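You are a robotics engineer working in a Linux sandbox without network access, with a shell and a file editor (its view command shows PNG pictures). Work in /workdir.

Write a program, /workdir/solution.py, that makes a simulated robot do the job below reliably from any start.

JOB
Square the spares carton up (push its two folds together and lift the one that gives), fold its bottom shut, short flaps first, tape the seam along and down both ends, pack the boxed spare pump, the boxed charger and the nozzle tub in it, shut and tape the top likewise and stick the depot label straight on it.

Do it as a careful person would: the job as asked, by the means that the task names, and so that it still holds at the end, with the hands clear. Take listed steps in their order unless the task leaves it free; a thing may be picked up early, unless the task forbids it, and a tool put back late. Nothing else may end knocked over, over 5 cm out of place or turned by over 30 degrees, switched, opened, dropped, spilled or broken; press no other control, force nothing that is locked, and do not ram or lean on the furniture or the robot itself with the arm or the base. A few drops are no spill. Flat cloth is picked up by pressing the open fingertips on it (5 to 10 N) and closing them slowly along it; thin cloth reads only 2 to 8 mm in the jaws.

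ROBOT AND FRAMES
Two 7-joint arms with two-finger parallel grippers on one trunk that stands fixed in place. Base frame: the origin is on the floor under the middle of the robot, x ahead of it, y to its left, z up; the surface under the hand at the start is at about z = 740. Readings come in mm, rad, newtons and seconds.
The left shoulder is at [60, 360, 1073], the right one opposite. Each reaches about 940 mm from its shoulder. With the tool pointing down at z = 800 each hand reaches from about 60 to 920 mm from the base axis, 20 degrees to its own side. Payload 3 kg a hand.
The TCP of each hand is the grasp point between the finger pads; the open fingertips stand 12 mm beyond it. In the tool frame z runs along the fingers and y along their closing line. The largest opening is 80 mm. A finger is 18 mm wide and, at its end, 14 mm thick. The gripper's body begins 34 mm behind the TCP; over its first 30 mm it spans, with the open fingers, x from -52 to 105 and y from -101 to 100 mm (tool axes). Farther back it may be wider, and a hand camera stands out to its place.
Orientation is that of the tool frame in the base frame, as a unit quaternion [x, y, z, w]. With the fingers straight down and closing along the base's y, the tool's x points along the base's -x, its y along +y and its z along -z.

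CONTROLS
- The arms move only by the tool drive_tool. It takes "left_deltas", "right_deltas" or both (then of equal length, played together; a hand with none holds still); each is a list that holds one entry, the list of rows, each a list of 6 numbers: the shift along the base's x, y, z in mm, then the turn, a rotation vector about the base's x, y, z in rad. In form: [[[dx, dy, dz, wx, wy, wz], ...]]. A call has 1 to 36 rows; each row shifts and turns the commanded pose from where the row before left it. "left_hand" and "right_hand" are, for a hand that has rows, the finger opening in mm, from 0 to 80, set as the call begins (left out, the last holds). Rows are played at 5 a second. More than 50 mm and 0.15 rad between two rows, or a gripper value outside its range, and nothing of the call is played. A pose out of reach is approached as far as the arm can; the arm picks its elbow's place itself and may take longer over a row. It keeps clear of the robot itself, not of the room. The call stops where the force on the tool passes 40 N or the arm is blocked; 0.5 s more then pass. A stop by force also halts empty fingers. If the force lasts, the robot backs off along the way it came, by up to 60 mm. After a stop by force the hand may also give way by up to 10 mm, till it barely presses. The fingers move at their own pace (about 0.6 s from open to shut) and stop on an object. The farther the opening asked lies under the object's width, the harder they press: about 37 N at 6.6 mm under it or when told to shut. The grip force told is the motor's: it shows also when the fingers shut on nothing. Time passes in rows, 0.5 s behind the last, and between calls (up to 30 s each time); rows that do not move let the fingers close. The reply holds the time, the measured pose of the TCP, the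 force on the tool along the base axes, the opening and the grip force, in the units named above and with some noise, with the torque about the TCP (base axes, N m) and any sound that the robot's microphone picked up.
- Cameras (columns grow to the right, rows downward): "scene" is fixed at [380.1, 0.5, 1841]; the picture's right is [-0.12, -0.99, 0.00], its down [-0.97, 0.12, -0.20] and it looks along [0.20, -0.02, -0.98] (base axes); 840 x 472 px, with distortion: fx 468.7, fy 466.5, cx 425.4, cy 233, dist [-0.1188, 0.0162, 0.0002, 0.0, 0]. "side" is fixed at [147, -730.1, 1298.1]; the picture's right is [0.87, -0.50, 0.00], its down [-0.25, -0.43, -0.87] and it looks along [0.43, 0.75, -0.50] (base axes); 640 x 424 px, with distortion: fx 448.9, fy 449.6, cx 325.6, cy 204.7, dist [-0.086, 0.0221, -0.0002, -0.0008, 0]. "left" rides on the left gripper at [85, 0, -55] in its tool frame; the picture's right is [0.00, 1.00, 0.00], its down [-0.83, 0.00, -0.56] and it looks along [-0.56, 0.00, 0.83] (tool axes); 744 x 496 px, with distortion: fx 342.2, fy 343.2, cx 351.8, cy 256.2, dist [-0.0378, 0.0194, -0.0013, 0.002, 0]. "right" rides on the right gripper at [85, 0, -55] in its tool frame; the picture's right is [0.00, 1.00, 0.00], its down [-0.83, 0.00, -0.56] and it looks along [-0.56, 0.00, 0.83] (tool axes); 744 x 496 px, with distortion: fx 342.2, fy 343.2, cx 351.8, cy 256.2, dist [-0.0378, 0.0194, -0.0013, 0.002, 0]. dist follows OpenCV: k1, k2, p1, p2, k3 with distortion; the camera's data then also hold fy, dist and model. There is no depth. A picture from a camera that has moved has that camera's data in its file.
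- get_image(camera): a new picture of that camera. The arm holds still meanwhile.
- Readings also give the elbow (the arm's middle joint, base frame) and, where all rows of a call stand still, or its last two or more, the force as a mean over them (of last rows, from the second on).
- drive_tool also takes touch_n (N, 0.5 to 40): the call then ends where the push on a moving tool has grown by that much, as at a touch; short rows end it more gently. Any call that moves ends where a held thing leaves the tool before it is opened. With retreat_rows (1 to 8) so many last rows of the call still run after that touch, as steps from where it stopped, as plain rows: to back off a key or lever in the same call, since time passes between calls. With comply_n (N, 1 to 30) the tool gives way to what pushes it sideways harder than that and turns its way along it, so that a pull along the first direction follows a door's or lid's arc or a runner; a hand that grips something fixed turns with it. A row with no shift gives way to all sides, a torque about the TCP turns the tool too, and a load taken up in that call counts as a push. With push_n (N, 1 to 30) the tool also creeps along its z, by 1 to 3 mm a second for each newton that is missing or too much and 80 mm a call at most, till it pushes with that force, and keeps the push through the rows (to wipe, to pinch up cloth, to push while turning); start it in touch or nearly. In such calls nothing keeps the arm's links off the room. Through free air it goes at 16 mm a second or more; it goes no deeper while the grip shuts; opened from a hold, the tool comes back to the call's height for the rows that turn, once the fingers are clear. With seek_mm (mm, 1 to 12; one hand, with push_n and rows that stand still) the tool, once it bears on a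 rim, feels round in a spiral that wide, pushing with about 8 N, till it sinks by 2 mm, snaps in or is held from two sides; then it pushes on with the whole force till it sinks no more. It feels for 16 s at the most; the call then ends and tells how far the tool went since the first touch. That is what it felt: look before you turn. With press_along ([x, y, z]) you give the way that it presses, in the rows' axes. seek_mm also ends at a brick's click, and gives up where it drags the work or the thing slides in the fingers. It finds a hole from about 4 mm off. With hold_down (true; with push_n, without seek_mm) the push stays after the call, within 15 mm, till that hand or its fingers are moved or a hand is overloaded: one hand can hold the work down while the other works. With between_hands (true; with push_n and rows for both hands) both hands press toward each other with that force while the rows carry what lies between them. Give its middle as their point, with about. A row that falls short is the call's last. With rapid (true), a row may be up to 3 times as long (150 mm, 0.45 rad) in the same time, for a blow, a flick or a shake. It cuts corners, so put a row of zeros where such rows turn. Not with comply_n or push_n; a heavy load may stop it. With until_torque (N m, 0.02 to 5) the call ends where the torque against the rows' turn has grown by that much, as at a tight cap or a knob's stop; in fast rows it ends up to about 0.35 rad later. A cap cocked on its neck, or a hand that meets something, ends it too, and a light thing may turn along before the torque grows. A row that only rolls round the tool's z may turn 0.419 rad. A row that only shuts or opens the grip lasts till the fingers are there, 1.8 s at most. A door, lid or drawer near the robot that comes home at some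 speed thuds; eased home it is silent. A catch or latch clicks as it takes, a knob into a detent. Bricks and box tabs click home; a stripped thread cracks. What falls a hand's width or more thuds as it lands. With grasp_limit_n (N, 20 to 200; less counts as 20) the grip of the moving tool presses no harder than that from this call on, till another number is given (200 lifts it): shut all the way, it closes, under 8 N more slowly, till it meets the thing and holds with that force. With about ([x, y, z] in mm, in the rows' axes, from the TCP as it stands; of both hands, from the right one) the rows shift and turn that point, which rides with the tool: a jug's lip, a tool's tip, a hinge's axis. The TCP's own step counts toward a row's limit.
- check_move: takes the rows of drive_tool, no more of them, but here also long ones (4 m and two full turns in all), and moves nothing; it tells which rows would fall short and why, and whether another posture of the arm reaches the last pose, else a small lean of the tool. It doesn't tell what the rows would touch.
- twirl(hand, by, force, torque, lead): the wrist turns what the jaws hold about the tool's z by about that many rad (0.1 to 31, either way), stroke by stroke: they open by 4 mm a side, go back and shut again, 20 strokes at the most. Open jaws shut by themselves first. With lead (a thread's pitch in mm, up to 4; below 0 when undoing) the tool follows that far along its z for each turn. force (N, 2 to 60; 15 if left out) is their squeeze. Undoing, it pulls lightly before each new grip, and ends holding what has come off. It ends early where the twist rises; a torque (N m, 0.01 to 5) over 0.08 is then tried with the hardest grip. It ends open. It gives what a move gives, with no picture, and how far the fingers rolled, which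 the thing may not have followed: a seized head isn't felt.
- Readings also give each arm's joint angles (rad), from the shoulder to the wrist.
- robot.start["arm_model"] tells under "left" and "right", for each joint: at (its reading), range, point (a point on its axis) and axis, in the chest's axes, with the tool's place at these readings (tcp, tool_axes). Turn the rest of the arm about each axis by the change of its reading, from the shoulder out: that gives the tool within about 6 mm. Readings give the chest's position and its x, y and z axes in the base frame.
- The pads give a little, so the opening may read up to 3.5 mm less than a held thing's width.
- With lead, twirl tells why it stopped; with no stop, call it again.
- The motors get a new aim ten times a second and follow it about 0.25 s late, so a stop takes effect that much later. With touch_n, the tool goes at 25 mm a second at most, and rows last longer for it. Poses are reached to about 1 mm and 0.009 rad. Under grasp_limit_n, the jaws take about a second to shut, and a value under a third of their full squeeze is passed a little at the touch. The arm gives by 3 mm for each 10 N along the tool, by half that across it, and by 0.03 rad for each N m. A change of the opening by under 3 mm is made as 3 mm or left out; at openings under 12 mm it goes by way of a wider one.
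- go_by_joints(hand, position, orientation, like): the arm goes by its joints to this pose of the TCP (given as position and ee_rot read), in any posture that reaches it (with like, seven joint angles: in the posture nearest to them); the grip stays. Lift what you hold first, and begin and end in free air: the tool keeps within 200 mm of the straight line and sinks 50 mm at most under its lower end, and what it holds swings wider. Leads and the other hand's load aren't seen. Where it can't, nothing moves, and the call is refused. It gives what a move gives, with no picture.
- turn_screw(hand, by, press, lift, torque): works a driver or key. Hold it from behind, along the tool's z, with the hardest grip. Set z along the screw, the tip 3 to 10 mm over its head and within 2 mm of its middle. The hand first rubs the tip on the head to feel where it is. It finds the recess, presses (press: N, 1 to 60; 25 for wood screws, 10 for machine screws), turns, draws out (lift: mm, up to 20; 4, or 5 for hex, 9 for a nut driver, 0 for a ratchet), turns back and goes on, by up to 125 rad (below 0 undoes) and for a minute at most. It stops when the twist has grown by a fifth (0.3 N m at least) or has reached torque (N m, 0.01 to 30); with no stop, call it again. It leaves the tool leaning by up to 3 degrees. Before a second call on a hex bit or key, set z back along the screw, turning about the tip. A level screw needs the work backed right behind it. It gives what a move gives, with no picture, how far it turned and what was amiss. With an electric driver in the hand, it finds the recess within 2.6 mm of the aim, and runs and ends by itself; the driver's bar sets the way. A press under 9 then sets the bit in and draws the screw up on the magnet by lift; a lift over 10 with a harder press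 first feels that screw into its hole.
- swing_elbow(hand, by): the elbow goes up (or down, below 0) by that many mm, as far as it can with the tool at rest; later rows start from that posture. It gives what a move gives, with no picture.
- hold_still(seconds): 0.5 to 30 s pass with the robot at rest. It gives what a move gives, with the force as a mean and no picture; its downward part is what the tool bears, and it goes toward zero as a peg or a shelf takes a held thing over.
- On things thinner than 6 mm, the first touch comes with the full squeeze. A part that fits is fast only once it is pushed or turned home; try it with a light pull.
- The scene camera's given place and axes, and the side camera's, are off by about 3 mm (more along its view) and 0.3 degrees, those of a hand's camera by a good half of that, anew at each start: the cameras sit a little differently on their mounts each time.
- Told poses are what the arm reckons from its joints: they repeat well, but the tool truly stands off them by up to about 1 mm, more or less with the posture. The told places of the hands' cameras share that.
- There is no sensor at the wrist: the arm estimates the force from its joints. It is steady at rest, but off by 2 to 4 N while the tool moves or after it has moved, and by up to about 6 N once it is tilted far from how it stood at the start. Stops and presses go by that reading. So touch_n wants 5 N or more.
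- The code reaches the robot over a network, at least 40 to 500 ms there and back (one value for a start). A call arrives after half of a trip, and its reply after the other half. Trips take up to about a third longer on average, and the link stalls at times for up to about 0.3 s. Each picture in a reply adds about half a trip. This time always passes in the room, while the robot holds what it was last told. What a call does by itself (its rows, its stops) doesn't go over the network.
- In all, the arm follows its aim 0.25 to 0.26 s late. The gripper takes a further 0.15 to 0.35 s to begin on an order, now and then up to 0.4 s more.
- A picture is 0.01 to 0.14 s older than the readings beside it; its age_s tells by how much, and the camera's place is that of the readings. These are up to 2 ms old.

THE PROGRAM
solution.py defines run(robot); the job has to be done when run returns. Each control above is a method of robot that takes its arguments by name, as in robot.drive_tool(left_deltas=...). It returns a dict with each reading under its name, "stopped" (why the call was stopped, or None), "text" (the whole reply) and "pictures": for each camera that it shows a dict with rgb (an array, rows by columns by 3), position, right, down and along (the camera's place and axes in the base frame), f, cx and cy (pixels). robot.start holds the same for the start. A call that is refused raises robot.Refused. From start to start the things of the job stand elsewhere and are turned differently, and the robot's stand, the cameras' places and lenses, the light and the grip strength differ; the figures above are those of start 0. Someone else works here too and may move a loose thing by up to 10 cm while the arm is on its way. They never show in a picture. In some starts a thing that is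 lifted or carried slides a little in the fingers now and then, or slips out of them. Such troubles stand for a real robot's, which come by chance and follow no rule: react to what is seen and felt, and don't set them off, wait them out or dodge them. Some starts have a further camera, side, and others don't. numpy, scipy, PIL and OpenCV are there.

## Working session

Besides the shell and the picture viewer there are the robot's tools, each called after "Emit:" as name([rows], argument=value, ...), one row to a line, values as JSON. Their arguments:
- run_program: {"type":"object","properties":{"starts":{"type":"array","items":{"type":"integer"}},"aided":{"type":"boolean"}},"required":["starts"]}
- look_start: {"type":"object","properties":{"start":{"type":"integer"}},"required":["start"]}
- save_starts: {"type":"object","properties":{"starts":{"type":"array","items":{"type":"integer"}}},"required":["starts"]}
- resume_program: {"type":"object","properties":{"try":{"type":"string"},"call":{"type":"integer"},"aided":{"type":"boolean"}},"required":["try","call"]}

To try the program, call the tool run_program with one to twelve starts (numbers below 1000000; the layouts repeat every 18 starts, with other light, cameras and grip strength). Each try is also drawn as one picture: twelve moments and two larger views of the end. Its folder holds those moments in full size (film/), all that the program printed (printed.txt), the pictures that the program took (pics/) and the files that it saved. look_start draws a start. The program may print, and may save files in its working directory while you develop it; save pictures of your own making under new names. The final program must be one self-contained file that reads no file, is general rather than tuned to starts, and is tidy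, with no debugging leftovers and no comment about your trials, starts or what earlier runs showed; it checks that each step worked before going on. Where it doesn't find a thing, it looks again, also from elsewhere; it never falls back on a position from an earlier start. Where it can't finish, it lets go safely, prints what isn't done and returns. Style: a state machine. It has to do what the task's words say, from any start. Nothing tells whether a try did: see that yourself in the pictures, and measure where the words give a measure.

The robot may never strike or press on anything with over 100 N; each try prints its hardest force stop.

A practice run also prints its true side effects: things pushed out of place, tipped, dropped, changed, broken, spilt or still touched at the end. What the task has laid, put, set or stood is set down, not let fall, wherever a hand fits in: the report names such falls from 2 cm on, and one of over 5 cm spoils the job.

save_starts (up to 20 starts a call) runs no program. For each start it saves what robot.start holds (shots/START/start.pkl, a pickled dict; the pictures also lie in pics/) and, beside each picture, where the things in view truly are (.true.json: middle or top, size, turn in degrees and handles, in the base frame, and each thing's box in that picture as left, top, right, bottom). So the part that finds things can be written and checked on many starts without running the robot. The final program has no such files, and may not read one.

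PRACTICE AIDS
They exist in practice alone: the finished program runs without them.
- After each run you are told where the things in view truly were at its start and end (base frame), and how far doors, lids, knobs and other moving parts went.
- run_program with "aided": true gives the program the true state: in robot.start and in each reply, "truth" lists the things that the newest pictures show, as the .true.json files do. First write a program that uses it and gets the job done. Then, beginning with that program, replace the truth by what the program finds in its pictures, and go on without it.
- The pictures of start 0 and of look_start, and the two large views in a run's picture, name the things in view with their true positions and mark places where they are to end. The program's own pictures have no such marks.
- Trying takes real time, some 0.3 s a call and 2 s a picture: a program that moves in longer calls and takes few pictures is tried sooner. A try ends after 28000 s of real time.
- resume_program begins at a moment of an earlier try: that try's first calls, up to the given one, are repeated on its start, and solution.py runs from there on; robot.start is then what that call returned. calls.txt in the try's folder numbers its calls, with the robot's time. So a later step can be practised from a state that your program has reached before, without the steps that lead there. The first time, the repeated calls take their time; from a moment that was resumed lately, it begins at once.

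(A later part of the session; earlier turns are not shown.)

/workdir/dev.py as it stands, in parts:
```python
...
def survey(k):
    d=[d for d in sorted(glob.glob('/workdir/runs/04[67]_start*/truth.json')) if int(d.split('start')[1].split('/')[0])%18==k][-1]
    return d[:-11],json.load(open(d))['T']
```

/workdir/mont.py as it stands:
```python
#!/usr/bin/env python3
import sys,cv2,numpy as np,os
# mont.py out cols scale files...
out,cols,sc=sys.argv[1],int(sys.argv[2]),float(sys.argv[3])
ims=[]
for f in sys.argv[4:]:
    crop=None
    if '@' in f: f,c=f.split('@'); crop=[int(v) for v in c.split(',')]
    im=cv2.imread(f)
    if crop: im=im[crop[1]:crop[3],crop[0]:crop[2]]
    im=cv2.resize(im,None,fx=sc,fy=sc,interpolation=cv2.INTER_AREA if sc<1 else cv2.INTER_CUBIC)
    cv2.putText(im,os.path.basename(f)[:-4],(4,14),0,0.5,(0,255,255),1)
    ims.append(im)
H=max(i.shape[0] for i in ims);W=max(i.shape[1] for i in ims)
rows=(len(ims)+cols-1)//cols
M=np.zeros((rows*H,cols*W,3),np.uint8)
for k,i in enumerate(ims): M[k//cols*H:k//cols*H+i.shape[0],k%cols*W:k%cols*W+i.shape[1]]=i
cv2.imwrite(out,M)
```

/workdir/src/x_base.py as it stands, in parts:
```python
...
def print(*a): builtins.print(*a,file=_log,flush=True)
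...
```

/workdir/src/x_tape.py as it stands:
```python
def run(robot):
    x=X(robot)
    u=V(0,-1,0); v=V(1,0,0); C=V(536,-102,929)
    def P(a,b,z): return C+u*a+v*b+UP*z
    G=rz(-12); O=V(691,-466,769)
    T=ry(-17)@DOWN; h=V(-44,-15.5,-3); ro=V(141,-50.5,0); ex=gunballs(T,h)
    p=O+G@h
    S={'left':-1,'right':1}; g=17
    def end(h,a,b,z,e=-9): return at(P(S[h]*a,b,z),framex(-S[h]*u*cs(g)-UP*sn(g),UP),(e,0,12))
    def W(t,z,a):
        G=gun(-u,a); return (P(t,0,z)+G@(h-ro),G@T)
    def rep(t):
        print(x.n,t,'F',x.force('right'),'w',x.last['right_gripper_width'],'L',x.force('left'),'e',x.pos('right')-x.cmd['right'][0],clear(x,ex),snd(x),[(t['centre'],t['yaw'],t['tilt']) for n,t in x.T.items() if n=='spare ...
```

View /workdir/tmp/a.png

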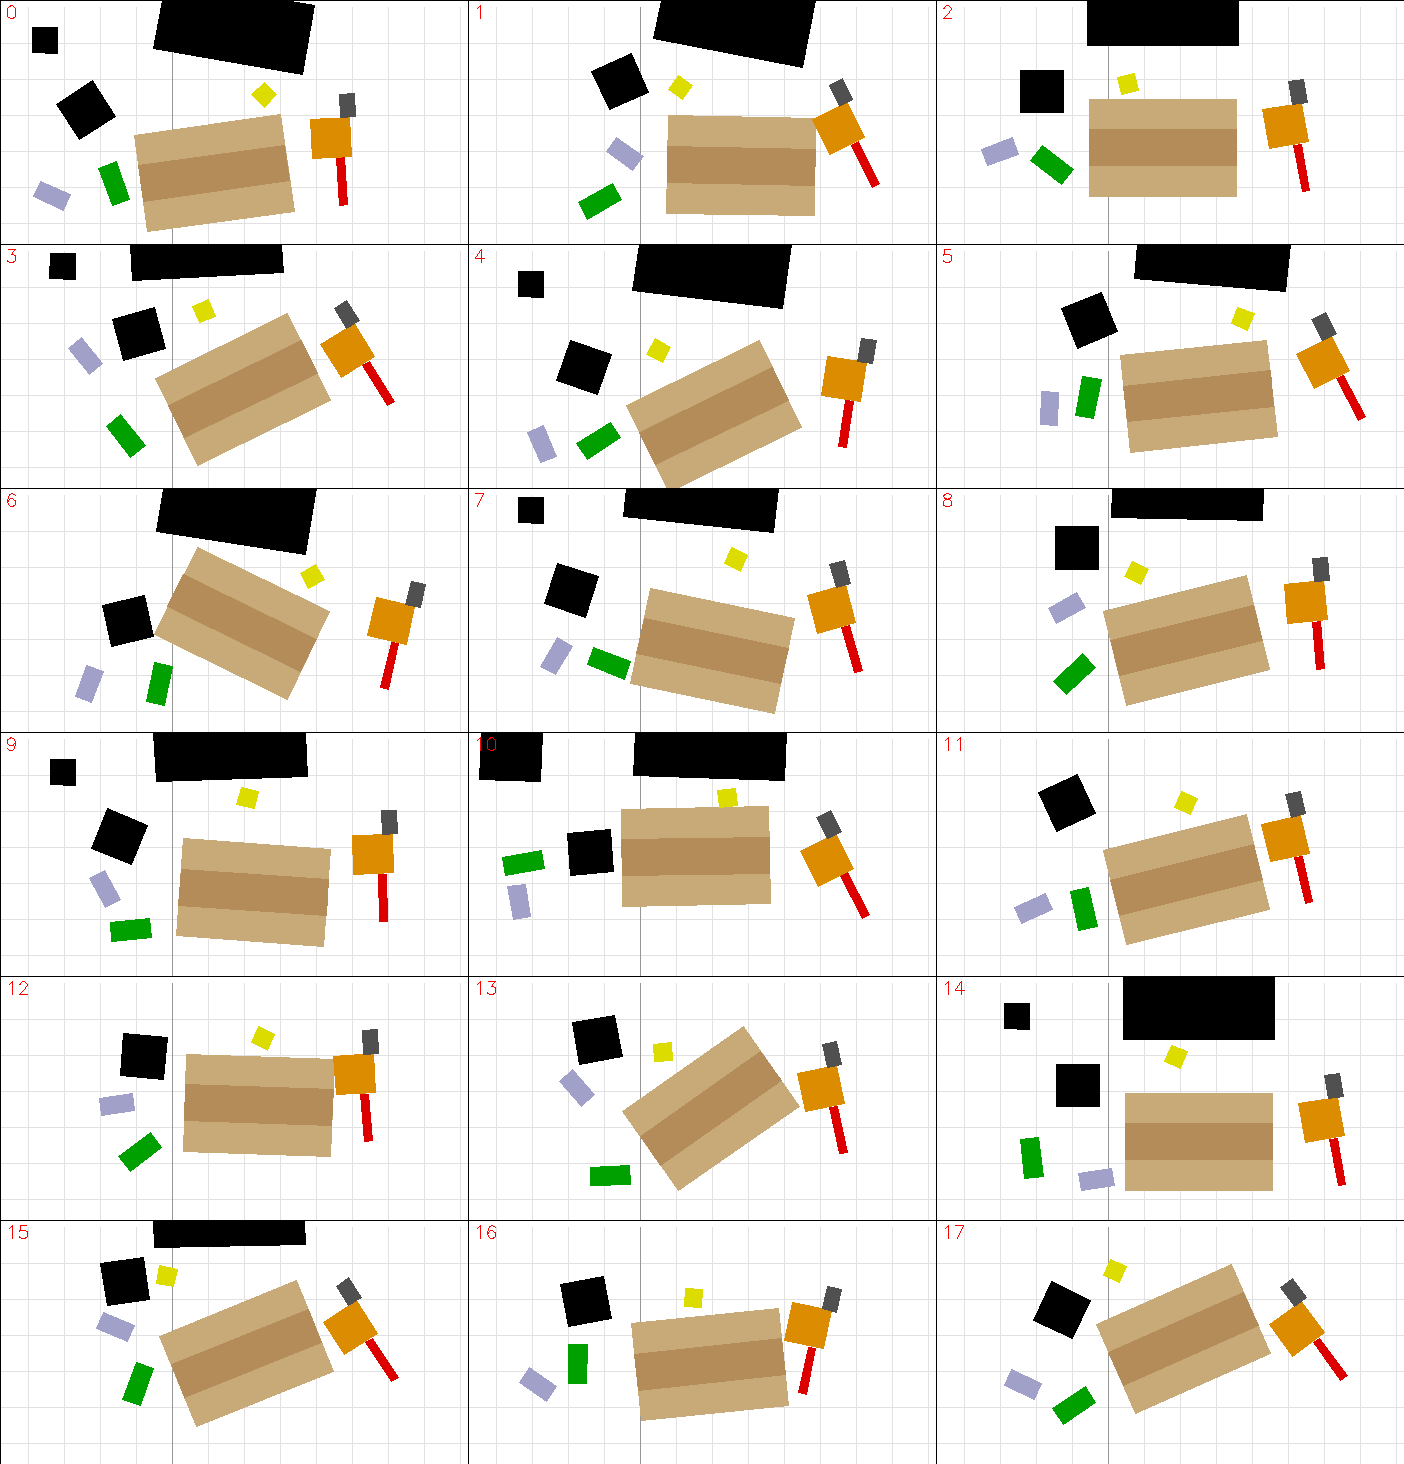

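```bash
cd /workdir && ls runs/047_start34/pics | tr '\n' ' '; python3 - <<'E'
from dev import *
d,T=survey(16)
print(d)
for n,t in T.items(): print(n,{k:v for k,v in t.items() if k!='name'})
E
d=runs/047_start34/pics; python3 mont.py tmp/b.png 3 0.7 $(ls $d/*.png | grep -v /000_)
```

```text
000_left.json 000_left.png 000_right.json 000_right.png 000_scene.json 000_scene.png 000_side.json 000_side.png 002_left.json 002_left.png 003_right.json 003_right.png 004_scene.json 004_scene.png 006_left.json 006_left.png 007_right.json 007_right.png 010_left.json 010_left.png 011_right.json 011_right.png 013_left.json 013_left.png 014_right.json 014_right.png /workdir/runs/047_start34
spares carton {'centre': [610.0, -107.0, 742.0], 'size': [240.0, 101.0, 4.0], 'yaw': -84.0, 'tilt': 0, 'foot_top_z': [740.0, 743.0]}
boxed spare pump {'centre': [620.0, 175.0, 763.0], 'size': [110.0, 52.0, 46.0], 'yaw': -1.0, 'tilt': 0, 'foot_top_z': [740.0, 786.0]}
spares carton inside {'top': [566.0, -111.0, 828.0], 'size': [228.0, 158.0], 'yaw': -84.0}
boxed charger {'centre': [563.0, 286.0, 759.0], 'size': [92.0, 48.0, 38.0], 'yaw': -125.0, 'tilt': 0, 'foot_top_z': [740.0, 778.0]}
nozzle tub {'centre': [803.0, -146.0, 759.0], 'size': [49.0, 49.0, 38.0], 'yaw': 87.0, 'tilt': 0, 'foot_top_z': [740.0, 778.0]}
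depot label {'centre': [767.0, 147.0, 815.0], 'size': [76.0, 114.0, 0.0], 'yaw': -79.0, 'tilt': 0, 'foot_top_z': [814.0, 816.0]}
spares carton back wall {'centre': [627.0, -276.0, 752.0], 'moves': 'turns', 'axis': [-1.0, -0.1, 0.0], 'pivot': [639.0, -395.0, 750.0], 'now': 178.0, 'shut_open': [90.0, 0.0]}
spares carton back bottom flap {'centre': [533.0, -285.0, 752.0], 'handles': [[503.0, -327.0, 752.0]], 'moves': 'turns', 'axis': [0.1, -1.0, 0.0], 'pivot': [576.0, -281.0, 752.0], 'now': 0.0, 'shut_open': [90.0, 0.0]}
spares carton right wall {'centre': [630.0, -311.0, 745.0], 'moves': 'turns', 'axis': [-1.0, -0.1, 0.0], 'pivot': [622.0, -226.0, 743.0], 'now': 2.0, 'shut_open': [90.0, 0.0]}
spares carton right bottom flap {'centre': [541.0, -319.0, 745.0], 'handles': [[504.0, -296.0, 744.0]], 'moves': 'turns', 'axis': [-0.1, 0.99, -0.03], 'pivot': [584.0, -315.0, 745.0], 'now': -0.0, 'shut_open': [90.0, 0.0]}
spares carton back top flap {'centre': [720.0, -266.0, 752.0], 'handles': [[755.0, -263.0, 752.0]], 'moves': 'turns', 'axis': [-0.1, 1.0, 0.0], 'pivot': [677.0, -271.0, 752.0], 'now': 0.0, 'shut_open': [90.0, 0.0]}
spares carton right top flap {'centre': [720.0, -302.0, 745.0], 'handles': [[754.0, -298.0, 745.0]], 'moves': 'turns', 'axis': [0.1, -0.99, 0.03], 'pivot': [677.0, -306.0, 745.0], 'now': -0.0, 'shut_open': [90.0, 0.0]}
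spares carton front bottom flap {'centre': [517.0, -116.0, 742.0], 'handles': [[478.0, -81.0, 742.0]], 'moves': 'turns', 'axis': [-0.1, 1.0, 0.0], 'pivot': [560.0, -112.0, 742.0], 'now': 0.0, 'shut_open': [90.0, 0.0]}
label feeder {'centre': [793.0, 152.0, 777.0], 'size': [120.0, 118.0, 75.0], 'yaw': -79.0, 'tilt': 0, 'foot_top_z': [740.0, 815.0]}
spares carton left wall {'centre': [606.0, -72.0, 749.0], 'moves': 'turns', 'axis': [-1.0, -0.1, 0.0], 'pivot': [615.0, -156.0, 750.0], 'now': 2.0, 'shut_open': [90.0, 0.0]}
spares carton left bottom flap {'centre': [517.0, -81.0, 749.0], 'handles': [[485.0, -111.0, 750.0]], 'moves': 'turns', 'axis': [0.1, -0.99, 0.03], 'pivot': [560.0, -76.0, 749.0], 'now': 0.0, 'shut_open': [90.0, 0.0]}
red tape gun {'centre': [691.0, -466.0, 769.0], 'size': [307.0, 125.0, 58.0], 'yaw': -12.0, 'tilt': 0, 'foot_top_z': [740.0, 798.0], 'handles': [[596.0, -464.0, 769.0]]}
spares carton left top flap {'centre': [696.0, -63.0, 749.0], 'handles': [[731.0, -59.0, 749.0]], 'moves': 'turns', 'axis': [-0.1, 0.99, -0.03], 'pivot': [653.0, -67.0, 749.0], 'now': 0.0, 'shut_open': [90.0, 0.0]}
spares carton front top flap {'centre': [703.0, -97.0, 742.0], 'handles': [[738.0, -94.0, 742.0]], 'moves': 'turns', 'axis': [0.1, -1.0, 0.0], 'pivot': [660.0, -102.0, 742.0], 'now': 0.0, 'shut_open': [90.0, 0.0]}
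```

View /workdir/tmp/b.png

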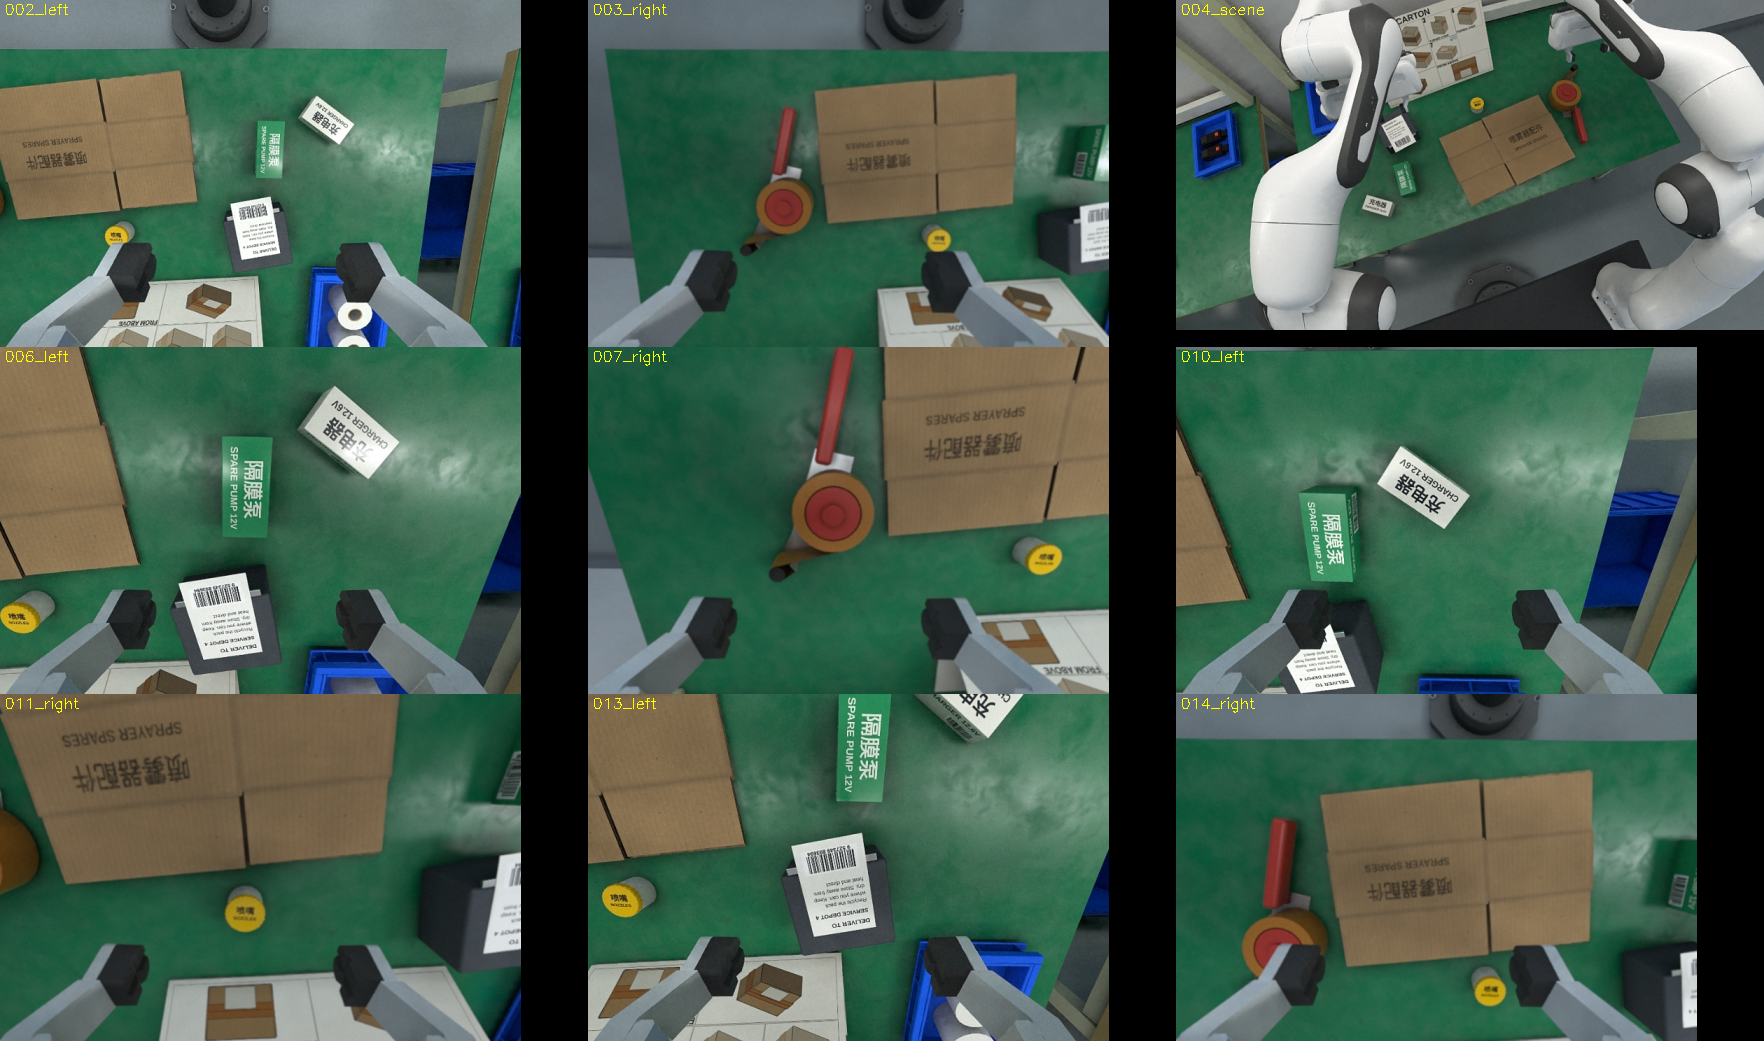

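```bash
cd /workdir && ls runs/002_start0/pics runs/003_start0/pics | grep png | tr '\n' ' '; sed -n '/^def run/,$p' runs/002_start0/solution.py | head -30; ls runs/038_start16 runs/038_start16/pics; cat runs/038_start16/log.txt | cut -c1-200; cat runs/038_start16/printed.txt; tail -5 runs/038_start16/calls.txt
```

```text
000_left.png 000_right.png 000_scene.png 000_side.png 002_scene.png 000_left.png 000_right.png 000_scene.png 000_side.png 002_scene.png 004_right.png 006_right.png 009_right.png 012_right.png 014_right.png 018_right.png 020_right.png 023_right.png 025_right.png 027_right.png 031_left.png 034_left.png 038_left.png def run(robot):
    x=X(robot)
    print([a for a in dir(robot) if not a.startswith('_')])
    r=x.go(left=(V(450,450,1050),DOWN),right=(V(400,-650,1150),DOWN))
    print(r['text']); print(r.keys(), r['pictures'].keys())
    r=robot.get_image(camera='scene')
    print(r['text']); print(r.keys())
    T={t['name']:t for t in r['truth']}
    for t in T.values(): print(t)
    g=V(*T['red tape gun']['centre'])
    x.look('right',g,260,ry(34)@DOWN)
    x.look('right',g+V(70,0,0),170,ry(34)@DOWN)
    x.look('right',g+V(50,0,0),230,rz(90)@ry(-10)@DOWN)
    x.look('right',g+V(50,0,0),260,ry(-10)@DOWN)
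    x.look('right',g+V(50,0,0),230,rz(-90)@ry(-10)@DOWN)
    x.go(right=(V(600,-300,1050),DOWN))
    x.look('right',V(880,-170,860),330,ry(-15)@DOWN)
    x.look('right',V(900,-90,900),210,ry(-15)@DOWN)
    x.look('right',V(900,-260,900),210,ry(-15)@DOWN)
    x.look('right',V(850,-260,810),210,ry(-15)@DOWN)
    x.look('right',V(850,-90,810),210,ry(-15)@DOWN)
    x.go(right=(V(600,-400,1050),DOWN))
    f=V(*T['label feeder']['centre'])
    x.look('left',f,220,ry(34)@DOWN)
    x.look('left',f,230,rz(33)@ry(-35)@DOWN)
    x.go(left=(x.pos('left')+V(0,0,100),None))
    x.look('left',f,230,rz(-57)@ry(-35)@DOWN)
runs/038_start16:
calls.txt
film
film.png
log.txt
pics
printed.txt
solution.py

runs/038_start16/pics:
208_side.json
208_side.png
227_left.json
227_left.png
2 edge F [-4.6 -0.5 -5.9] w 22.0 L [-1.4  6.4 25.7] e [-0.5  1.2 -1. ] 54 elbow-fore [] [([451.0, -101.0, 876.0], -90.0, 90)] [90.2, 90.2]
3 round F [-2.1  2.7 -3.7] w 22.0 L [-1.5  5.6 25.9] e [-0.8  1.3  0.4] 63 elbow-fore ['heard: rip'] [([451.0, -101.0, 876.0], -90.0, 90)] [90.2, 90.2]
4 ('push', 135.8) F [-2.6  5.3 -3.1] w 22.4 L [-1.   5.4 25.4] e [0. 0. 0.] 63 elbow-fore [] [([451.0, -101.0, 876.0], -90.0, 90)] [90.2, 90.2]
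5 ('down', 132.4) F [-2.7  5.2 -3.2] w 22.8 L [-1.   5.4 25.4] e [0. 0. 0.] 75 elbow-fore ['heard: rip'] [([451.0, -101.0, 876.0], -90.0, 90)] [90.2, 90.2]
[ -1.5 132.4 -30.1]
6 ('down', 129.5) F [-5.1  4.  -4.1] w 23.1 L [-1.   5.4 25.3] e [0. 0. 0.] 77 cam-roll ['heard: rip'] [([451.0, -102.0, 876.0], -90.0, 90)] [90.2, 90.2]
[ -1.7 129.5 -45.3]
7 ('down', 126.4) F [-5.4  5.8 -4.4] w 23.7 L [-1.   5.3 25.3] e [0. 0. 0.] 78 cam-roll [] [([451.0, -102.0, 876.0], -90.0, 90)] [90.3, 90.2]
[ -1.6 126.4 -61. ]
8 ('still', 126.3) F [-5.4  5.5 -4.5] w 23.7 L [-1.   5.2 25.3] e [ 0.  -0.1  0. ] 78 cam-roll [] [([451.0, -102.0, 876.0], -90.0, 90)] [90.3, 90.2]
{'name': 'red tape gun', 'centre': [535.0, 124.0, 976.0], 'size': [307.0, 125.0, 58.0], 'yaw': -90.0, 'tilt': 91, 'foot_top_z': [838.0, 1114.0], 'handles': [[536.0, 211.0, 1014.0]]}
9 128 F [-3.   0.8 -7.1] w 24.1 L [-0.9  5.8 25.6] e [ 1.4 -2.5  0. ] 56 cam-roll [] [([451.0, -102.0, 876.0], -90.0, 90)] [90.3, 90.2]
10 135 F [-3.2  4.7 -6.6] w 24.1 L [-1.   5.4 25.6] e [ 0.1 -1.5  1.2] 40 cam-roll [] [([451.0, -102.0, 876.0], -90.0, 90)] [90.3, 90.2]
11 140 F [-4.7 10.3 -3.9] w 24.3 L [-0.6  4.1 25.1] e [-1.   0.9  2.6] 32 cam-roll [] [([451.0, -102.0, 876.0], -90.0, 90)] [90.3, 90.2]
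12 126.3 F [-3.2 -0.1 -5.7] w 23.7 L [-0.6  4.4 24.8] e [ 1.4 -3.2 -0.3] 67 elbow-fore [] [([451.0, -102.0, 876.0], -90.0, 90)] [90.3, 90.3]
14 back F [-3.4  0.3 -5.8] w 23.7 L [-0.1 -0.6  0. ] e [ 0.6 -0.1 -0.2] 143 finger-cam [] [([451.0, -102.0, 876.0], -90.0, 90)] [90.3, 90.3]
   q [-0.39, 0.45, 0.23, 1.96, 1.15, 1.68, 0.72] [0.1, 0.02, -0.29, 2.16, -0.0, 0.67, 0.02]
182 528.5 s go_by_joints
183 531.6 s drive_tool
184 533.5 s drive_tool
185 535.1 s drive_tool
186 537.0 s drive_tool
```

```bash
cd /workdir && d=runs/003_start0/pics; python3 mont.py tmp/b.png 3 0.8 $d/018_right.png $d/025_right.png $d/027_right.png $d/006_right.png $d/012_right.png runs/038_start16/pics/227_left.png
```

```text
(no output)
```

View /workdir/tmp/b.png

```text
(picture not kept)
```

```bash
cd /workdir && for r in 028 029 030 031 032; do echo "#### $r"; sed -n '/^def run/,$p' runs/${r}_start16/solution.py | grep -vxFf src/x_tape.py | grep -v 'print(x.n'; cut -c1-135 runs/${r}_start16/log.txt 2>/dev/null | grep -v 'bbf='| head -22; done
```

```text
#### 028
    G=rz(-13); O=V(688,-467,769)
    def g_(t):
        q=x.T['red tape gun']; print(t,x.pos('right'),x.force('right'),x.last['right_gripper_width'],x.last['right_grip_force'],q['centre'],q['yaw'],q['tilt'],q['handles'],'red tape gun' in x.fresh)
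    x.pic('side'); g_('at')
    x.grip('right',0); g_('g1'); x.grip('right',0); g_('g2')
    for k in range(12):
        ok=x.by(right=UP*(5 if k<4 else 15)); g_(k)
        if k in (3,5): x.pic('side')
        if not ok: break
    x.pic('side')
at [ 644.9 -471.3  766.3] [-2.   1.1  0.5] 50.1 0.1 [691.0, -466.0, 769.0] -12.0 0 [[596.0, -464.0, 769.0]] True
g1 [ 644.4 -471.8  765.8] [-2.9  0.   1. ] 22.0 21.2 [691.0, -465.0, 769.0] -12.0 0 [[596.0, -463.0, 769.0]] True
g2 [ 644.4 -471.7  765.8] [-3.1  1.3  0.8] 22.0 20.9 [692.0, -465.0, 769.0] -12.0 0 [[596.0, -462.0, 769.0]] True
0 [ 643.9 -472.1  769.1] [-0.4  1.4 -4.1] 22.0 21.3 [691.0, -466.0, 772.0] -12.0 1 [[596.0, -463.0, 773.0]] True
1 [ 644.5 -472.3  775.9] [-0.9  0.5 -5.5] 22.0 20.7 [692.0, -466.0, 779.0] -12.0 0 [[597.0, -463.0, 779.0]] True
2 [ 644.1 -472.8  781.1] [-1.5  0.6 -5.6] 22.0 20.8 [692.0, -466.0, 784.0] -12.0 0 [[596.0, -463.0, 784.0]] True
3 [ 644.4 -472.6  785.7] [-2.1  0.6 -5. ] 22.0 20.4 [692.0, -466.0, 789.0] -12.0 0 [[597.0, -463.0, 789.0]] True
4 [ 643.8 -472.7  800.8] [ 0.   0.4 -5.5] 22.0 21.6 [691.0, -466.0, 804.0] -12.0 0 [[596.0, -463.0, 804.0]] True
5 [ 644.4 -471.8  815.6] [-1.1 -0.1 -5.1] 22.0 20.5 [692.0, -465.0, 819.0] -12.0 0 [[597.0, -462.0, 819.0]] True
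6 [ 644.  -472.3  830.3] [-0.6  0.5 -5.2] 22.0 20.9 [691.0, -466.0, 834.0] -12.0 0 [[596.0, -462.0, 833.0]] True
7 [ 644.5 -471.7  845.3] [-0.4 -1.1 -5.5] 22.0 20.8 [692.0, -465.0, 848.0] -12.0 0 [[596.0, -462.0, 848.0]] True
8 [ 644.3 -472.2  860.2] [-1.  -0.7 -5.4] 22.0 21.0 [691.0, -466.0, 863.0] -12.0 0 [[596.0, -463.0, 863.0]] True
9 [ 644.7 -472.1  875.3] [-0.3  0.5 -5.1] 22.0 20.6 [692.0, -466.0, 878.0] -12.0 0 [[597.0, -462.0, 878.0]] True
10 [ 644.  -472.3  891.5] [-0.1  1.2 -6.5] 22.0 21.0 [691.0, -466.0, 894.0] -12.0 0 [[596.0, -463.0, 894.0]] True
11 [ 644.7 -471.8  905.6] [ 0.   1.3 -7. ] 22.0 21.2 [692.0, -465.0, 908.0] -12.0 0 [[596.0, -462.0, 909.0]] True
#### 029
    x.go(right=(p+UP*250,None),step=15)
    joints(x,'right',W(200,-20,160),[0.0,0,0,2.6,-2.1,0.8,-1.0]); rep('w0'); jn(x); x.pic('side');print(x.T['red tape gun'])
    x.go(left=[end('left',100,0,110),end('left',100,0,70),end('left',100,0,-6)],step=15,ang=0.08); rep('hold')
    x.go(right=W(160,-50,160),ang=0.06); rep('w1'); jn(x); x.pic('side','left'); print(x.T['red tape gun'])
    for t in (140,135,132,129):
        x.go(right=W(t,-50,160),step=3); rep(t)
    still(x,2); rep('still')
    for z in (-40,-25,-10):
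        x.go(right=W(129,z,160),step=5); rep(z)
    x.pic('side')
    x.go(right=[W(121+8*cs(a),8*sn(a),160) for a in (0,30,60,90)],step=3); rep('edge')
    x.go(right=W(80,7,160),step=6); rep(80); x.pic('side')
    x.go(right=W(0,7,165),step=10); rep(0); jn(x); x.pic('side','left')
2 w0 F [-3.9  1.  -7.3] w 22.0 L [1.1 1.1 0.2] e [ 0.   0.  -0.3] 202 finger-slab []
   q [-0.03, 0.03, 0.35, 2.29, 1.55, 1.14, 0.87] [0.28, -0.41, -0.07, 2.65, -2.43, 0.48, -0.95]
{'name': 'red tape gun', 'centre': [537.0, -303.0, 1059.0], 'size': [307.0, 125.0, 58.0], 'yaw': -90.0, 'tilt': 90, 'foot_top_z': [893.
4 hold F [-4.9  1.6 -6.4] w 22.0 L [ 2.2  0.  16.6] e [-0.2  0.1 -0. ] 199 cam-slab []
5 w1 F [-2.9  1.  -5.5] w 22.0 L [ 1.9  0.3 16.1] e [-0.5  0.3  0.1] 157 cam-slab []
   q [0.04, 0.36, 0.38, 2.22, 1.67, 1.0, 0.59] [0.32, -0.32, 0.0, 2.66, -2.36, 0.61, -0.92]
{'name': 'red tape gun', 'centre': [536.0, -263.0, 1030.0], 'size': [307.0, 125.0, 58.0], 'yaw': -90.0, 'tilt': 90, 'foot_top_z': [864.
8 140 F [-4.3 -0.5 -5.8] w 22.0 L [ 1.8  0.5 15.3] e [-0.7  0.4  0.5] 138 cam-slab []
9 135 F [-4.9 -3.5 -4.4] w 22.0 L [ 1.7  0.4 15.6] e [-0.5 -0.3  0.5] 134 cam-slab []
10 132 F [-6.3 -6.2 -4. ] w 22.0 L [ 1.6  0.5 15.6] e [-0.4 -1.   0.3] 132 cam-slab []
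11 129 F [-5.7 -6.8 -3.7] w 22.4 L [ 1.7  0.6 15.6] e [ 0.  -1.4 -0.2] 129 cam-slab []
12 still F [-5.5 -7.  -3.6] w 22.4 L [ 1.7  0.5 15.5] e [ 0.  -1.3 -0.3] 129 cam-slab []
13 -40 F [-4.5 -1.1 -6.2] w 22.0 L [ 1.7  0.6 15.7] e [-0.3 -0.7 -1. ] 129 cam-slab []
14 -25 F [-4.4  0.9 -6.7] w 22.0 L [ 1.8  0.3 15.8] e [ 0.3 -0.3  0.4] 131 cam-slab []
15 -10 F [-2.4 -1.4 -7.3] w 22.0 L [ 1.8  0.3 15.2] e [-0.1 -0.5  0.1] 135 cam-slab []
17 edge F [-3.5 -0.5 -5.5] w 22.0 L [ 1.8  0.3 15. ] e [-0.6 -0.3  0.4] 133 cam-slab []
18 80 F [-3.2 -3.5  1.2] w 22.4 L [ 1.9  0.3 15. ] e [-0.5 -0.2  3.8] 99 cam-slab ['heard: rip']
20 0 F [-2.2 -1.9  7.2] w 22.1 L [ 1.8  0.4 15.2] e [-0.6  1.   4.8] 62 cam-slab ['heard: rip, rip']
   q [0.04, 0.36, 0.37, 2.22, 1.67, 1.01, 0.59] [0.41, -0.24, 0.22, 2.44, -1.86, 0.69, -1.19]
#### 030
    x.cmd['right']=W(0,7,165)
    x.go(left=[end('left',100,0,30),end('left',200,0,60)],step=15); rep('let go')
    R=framex(unit(V(-0.5,-1,-0.35)),UP)
    x.look('left',P(-122,0,-20),300,R); jn(x)
    x.go(right=W(-60,7,150),step=10,ang=0.05); rep(-60); jn(x)
    x.go(right=W(-118,7,130),step=10,ang=0.05); rep(-118); jn(x); x.pic('left')
    x.go(right=W(-118,7,115),step=10,ang=0.05); rep(-118); jn(x)
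    x.go(right=[W(-122-12*sn(a),12*cs(a)-2,115) for a in (30,60,90)],step=3); rep('edge'); x.pic('left')
    for z in (-15,-30,-50):
        x.go(right=W(-133,z,115),step=5); rep(z)
    x.pic('left','side')
    for a in (125,135,145,155):
        x.go(right=W(-135,-50,a),ang=0.05); rep(a)
    x.pic('left')
  OFF 1 left 5.5 0.01 [-0.096, 0.14, 0.279, 2.349, 1.501, 1.192, 0.7]
1 let go F [-2.  -1.8  8.2] w 22.1 L [0.7 1.1 1.5] e [-0.2  0.8  4.9] 115 cam-slab [] [([449.0, -101.0, 876.0], -90.0, 90)] [90.3, 90.3
   q [-0.2, 0.46, 0.25, 1.75, 0.98, 1.67, 0.87] [0.41, -0.24, 0.22, 2.44, -1.86, 0.69, -1.19]
4 -60 F [-5.9 -0.7 -2.3] w 22.2 L [ 3.1  0.8 -0.6] e [-0.8  0.2  2.4] 93 finger-slab ['heard: rip, rip'] [([450.0, -101.0, 876.0], -90.
   q [-0.2, 0.46, 0.25, 1.76, 0.98, 1.66, 0.87] [0.51, 0.02, 0.37, 2.22, -1.7, 1.0, -1.5]
5 -118 F [-2.4  1.1 -2.5] w 22.1 L [3.1 0.9 0. ] e [-0.1  0.4  0.7] 31 finger-finger ['heard: rip, rip'] [([450.0, -101.0, 876.0], -90.
   q [-0.2, 0.46, 0.25, 1.76, 0.98, 1.66, 0.87] [0.68, 0.39, 0.43, 1.86, -1.71, 1.34, -1.85]
7 -118 F [-7.6 -8.6  7.4] w 22.0 L [ 4.4  8.1 -7.9] e [ 0.6 -2.2  4.2] 4 slab-handle [] [([450.0, -101.0, 876.0], -90.0, 90)] [90.3, 90
   q [-0.2, 0.47, 0.25, 1.75, 0.98, 1.68, 0.84] [0.77, 0.56, 0.4, 1.73, -1.75, 1.48, -2.06]
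8 edge F [-8.2 -8.   2.2] w 27.6 L [ 7.   9.1 -7.8] e [ 0.2 -1.6  2.4] -4 slab-handle [] [([450.0, -101.0, 876.0], -90.0, 90)] [90.3, 9
10 -15 F [-7.8 -4.2  7.7] w 30.9 L [  5.9   5.8 -13.1] e [-0.1  0.3  5. ] -6 slab-handle [] [([450.0, -101.0, 876.0], -90.0, 90)] [90.3
11 -30 F [-10.5  -4.4   3.8] w 35.1 L [  6.5   6.5 -11.5] e [-0.5 -0.3  3.8] -6 slab-handle ['heard: snap'] [([450.0, -101.0, 876.0], -
12 -50 F [-7.3 -5.3  0.2] w 38.5 L [ 6.5  7.7 -8.1] e [-0.3 -0.9  2.8] 6 slab-handle [] [([450.0, -101.0, 876.0], -90.0, 90)] [90.3, 90
15 125 F [-4.9 -0.1 -7. ] w 27.7 L [ 3.2  2.2 -0.8] e [ 0.1  0.5 -1.1] -9 slab-handle [] [([450.0, -101.0, 876.0], -90.0, 90)] [90.3, 9
16 135 F [-3.5  3.3 -6.5] w 27.7 L [ 3.   2.1 -0.8] e [-0.6 -0.5 -0.5] 13 finger-handle [] [([450.0, -101.0, 876.0], -90.0, 90)] [90.3,
17 145 F [-3.2  1.7 -6.3] w 27.7 L [ 3.   2.2 -0.6] e [-0.1 -0.4 -0.2] 42 finger-finger [] [([450.0, -101.0, 876.0], -90.0, 90)] [90.3,
18 155 F [-4.5  1.  -6.2] w 27.7 L [ 3.   2.1 -0.6] e [ 0.1  0.1 -0.7] 52 finger-slab [] [([450.0, -101.0, 876.0], -90.0, 90)] [90.3, 9
#### 031
    x.cmd['right']=W(-118,7,130)
    R=framex(unit(V(-0.35,-1,-0.1)),UP)
    x.go(left=(V(720,400,1010),R),ang=0.06); jn(x)
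    x.go(right=W(-118,7,115),step=10,ang=0.05); rep(-118); jn(x); print(x.T['red tape gun'])
    for a in (0,30,60,90):
        x.go(right=W(-122-10*sn(a),10*cs(a)-2,115),step=3); rep(('edge',a))
    for z in (-10,-20,-30,-40,-50):
        x.go(right=W(-132,z,115),step=5); rep(z)
    x.pic('left','side'); print(x.T['red tape gun'])
    for a in (125,135,145):
        x.go(right=W(-133,-50,a),ang=0.05); rep(a)
    x.pic('left')
    for t in (145,160,200):
        x.go(right=W(-t,-50,145),step=10); rep(t)
    x.go(right=W(-150,100,165),step=20,ang=0.06); rep(t); x.pic('left')
   q [-0.46, 1.1, 0.2, 0.87, 1.01, 2.11, 1.04] [0.68, 0.39, 0.43, 1.86, -1.71, 1.34, -1.85]
2 -118 F [-3.9  0.1 -0.4] w 22.0 L [2.9 0.8 0.2] e [-0.4  0.  -0. ] 121 elbow-wrist [] [([450.0, -101.0, 876.0], -90.0, 90)] [90.3, 90.
   q [-0.46, 1.1, 0.2, 0.88, 1.01, 2.11, 1.04] [0.77, 0.57, 0.4, 1.72, -1.75, 1.48, -2.08]
{'name': 'red tape gun', 'centre': [537.0, 120.0, 1044.0], 'size': [307.0, 125.0, 58.0], 'yaw': -90.0, 'tilt': 90, 'foot_top_z': [925.0
3 ('edge', 0) F [-4.5 -0.2 -4.6] w 22.0 L [2.8 0.7 0.2] e [-0.5  0.9  0.6] 116 elbow-wrist [] [([450.0, -101.0, 876.0], -90.0, 90)] [90
4 ('edge', 30) F [-2.4  0.7 -3.5] w 22.0 L [2.8 0.7 0.4] e [-0.5  0.8 -0.1] 113 elbow-wrist [] [([450.0, -101.0, 876.0], -90.0, 90)] [9
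5 ('edge', 60) F [-2.8 -1.  -2.8] w 22.0 L [2.9 0.6 0.2] e [0.  0.4 0.7] 111 elbow-wrist [] [([450.0, -102.0, 876.0], -90.0, 90)] [90.2
  OFF 6 right 3.1 0.01 [0.794, 0.618, 0.393, 1.66, -1.759, 1.497, -2.087]
6 ('edge', 90) F [-2.9  0.9  2.4] w 22.0 L [2.9 0.6 0.2] e [0. 0. 0.] 110 elbow-wrist [] [([450.0, -102.0, 876.0], -90.0, 90)] [90.2, 9
7 -10 F [-4.3  6.9  4.9] w 23.0 L [2.9 0.4 0.4] e [-0.5  1.1  2.2] 117 elbow-wrist [] [([449.0, -106.0, 876.0], -90.0, 90)] [90.2, 90.2
8 -20 F [-2.8 -1.  -5.4] w 23.5 L [3.  0.7 0.4] e [ 0.  -1.6 -2.7] 123 elbow-wrist [] [([449.0, -117.0, 876.0], -90.0, 90)] [90.2, 90.2
9 -30 F [-3.8 -1.  -4.7] w 23.5 L [3.1 0.7 0.3] e [ 0.9 -1.5 -3.2] 129 elbow-wrist [] [([449.0, -117.0, 876.0], -90.0, 90)] [90.2, 90.2
10 -40 F [-1.8  0.2 -5.8] w 23.5 L [3.1 0.6 0.4] e [-0.5 -1.4 -2.3] 133 elbow-wrist [] [([449.0, -117.0, 876.0], -90.0, 90)] [90.2, 90.
11 -50 F [-2.8 -1.1 -4.6] w 23.5 L [3.1 0.6 0.3] e [ 0.5 -1.2 -2.5] 139 elbow-wrist [] [([449.0, -117.0, 876.0], -90.0, 90)] [90.2, 90.
{'name': 'red tape gun', 'centre': [537.0, 133.0, 979.0], 'size': [307.0, 125.0, 58.0], 'yaw': -91.0, 'tilt': 91, 'foot_top_z': [847.0,
14 125 F [-3.4  0.4 -7.3] w 23.5 L [ 3.2  1.3 -0.3] e [ 0.3 -0.7 -2.8] 144 elbow-wrist [] [([449.0, -117.0, 876.0], -90.0, 90)] [90.2, 
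15 135 F [-4.2  0.  -7.2] w 23.5 L [3.2 1.3 0.2] e [ 0.5 -1.6 -3. ] 165 elbow-wrist [] [([449.0, -117.0, 876.0], -90.0, 90)] [90.2, 90.
16 145 F [-4.3  1.4 -7.4] w 23.3 L [ 2.7  1.1 -0.1] e [ 0.5 -1.3 -3.1] 195 elbow-wrist [] [([449.0, -117.0, 876.0], -90.0, 90)] [90.2, 
18 145 F [-3.2 -1.  -4.6] w 23.1 L [ 2.8  1.  -0.1] e [-0.2 -1.5 -2.8] 184 elbow-wrist [] [([449.0, -117.0, 876.0], -90.0, 90)] [90.2, 
19 160 F [-4.8  0.5 -5.6] w 23.1 L [2.8 1.  0. ] e [ 0.3 -1.3 -3.5] 169 elbow-wrist [] [([449.0, -117.0, 876.0], -90.0, 90)] [90.2, 90.
20 200 F [-3.6  1.  -5.3] w 23.1 L [2.9 1.1 0.3] e [ 0.  -2.1 -2.9] 132 elbow-wrist ['heard: snap'] [([449.0, -117.0, 876.0], -90.0, 90
21 200 F [ -4.2  -0.2 -10.2] w 22.0 L [2.9 1.  0. ] e [ 0.5 -1.7 -2.6] 235 elbow-slab [] [([449.0, -117.0, 876.0], -90.0, 90)] [90.2, 9
#### 032
    x.cmd['right']=W(160,-50,160)
    A=185
    x.go(right=W(160,-60,A),ang=0.05); rep('w'); jn(x); x.pic('side'); print(x.T['red tape gun'])
    for t in (138,135,133,131,128):
        x.go(right=[W(145,-60,A),W(t,-60,A)],step=5); still(x,0.5); rep((t,'low'))
        x.go(right=W(t,-20,A),step=5); rep((t,'high')); x.pic('side')
        x.go(right=W(145,-20,A),step=10)
    x.go(right=W(145,30,A),step=10); rep('up'); x.pic('side')
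1 w F [-4.2  0.5 -6. ] w 22.0 L [ 2.9  0.5 16.7] e [-0.6  0.6 -0.3] 241 cam-slab [] [([450.0, -101.0, 876.0], -90.0, 90)] [90.2, 90.2]
   q [0.04, 0.36, 0.38, 2.22, 1.67, 1.01, 0.58] [0.69, -0.42, -0.62, 2.69, -2.85, 0.52, -0.37]
{'name': 'red tape gun', 'centre': [536.0, -326.0, 1004.0], 'size': [307.0, 125.0, 58.0], 'yaw': 90.0, 'tilt': 90, 'foot_top_z': [846.0
4 (138, 'low') F [-5.9 -0.3 -5.4] w 22.0 L [ 2.7  0.5 16.8] e [-0.6  0.3  0.3] 219 cam-slab [] [([450.0, -101.0, 876.0], -90.0, 90)] [9
5 (138, 'high') F [-3.8 -0.2 -8.5] w 22.0 L [ 2.7  0.5 16.6] e [0.5 0.3 0.4] 226 finger-roller [] [([450.0, -101.0, 876.0], -90.0, 90)]
9 (135, 'low') F [-2.6  0.4 -6.6] w 22.0 L [ 2.7  0.6 17. ] e [-0.4  0.4  0.1] 217 cam-slab [] [([450.0, -101.0, 876.0], -90.0, 90)] [9
10 (135, 'high') F [-4.   1.3 -7.6] w 22.0 L [ 2.7  0.6 17.4] e [-0.3  0.9  0.8] 222 finger-roller [] [([450.0, -101.0, 876.0], -90.0, 
14 (133, 'low') F [-3.3  0.2 -6.1] w 22.0 L [ 2.3  1.1 17. ] e [-0.4  0.4  0.2] 214 cam-slab [] [([450.0, -101.0, 876.0], -90.0, 90)] [
15 (133, 'high') F [-1.4 -2.2 -6.2] w 22.0 L [ 2.5  0.8 17. ] e [-0.1 -0.   0.3] 221 finger-roller [] [([450.0, -101.0, 876.0], -90.0, 
19 (131, 'low') F [-5.3 -2.5 -7.7] w 22.0 L [ 2.5  0.9 17.4] e [ 0.  -0.2  0.2] 212 cam-slab [] [([450.0, -101.0, 876.0], -90.0, 90)] [
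20 (131, 'high') F [-2.4 -0.5 -9.7] w 22.0 L [ 2.6  0.7 17.1] e [-0.3  0.1 -0.4] 220 cam-slab [] [([450.0, -101.0, 877.0], -90.0, 90)] 
24 (128, 'low') F [-4.4 -3.3 -5.2] w 22.1 L [ 2.5  1.  17.4] e [-0.1 -0.9  0.1] 210 cam-slab [] [([450.0, -101.0, 877.0], -90.0, 90)] [
25 (128, 'high') F [-6.6 -1.4 -9.4] w 22.1 L [ 2.5  1.1 17.8] e [-0.1 -0.5  0.1] 218 cam-slab [] [([450.0, -100.0, 878.0], -90.0, 90)] 
28 up F [-2.8  0.1 -7.1] w 22.0 L [ 2.6  1.2 16.3] e [-0.3  0.3  0.7] 231 finger-roller [] [([450.0, -101.0, 876.0], -90.0, 90)] [90.2,
```

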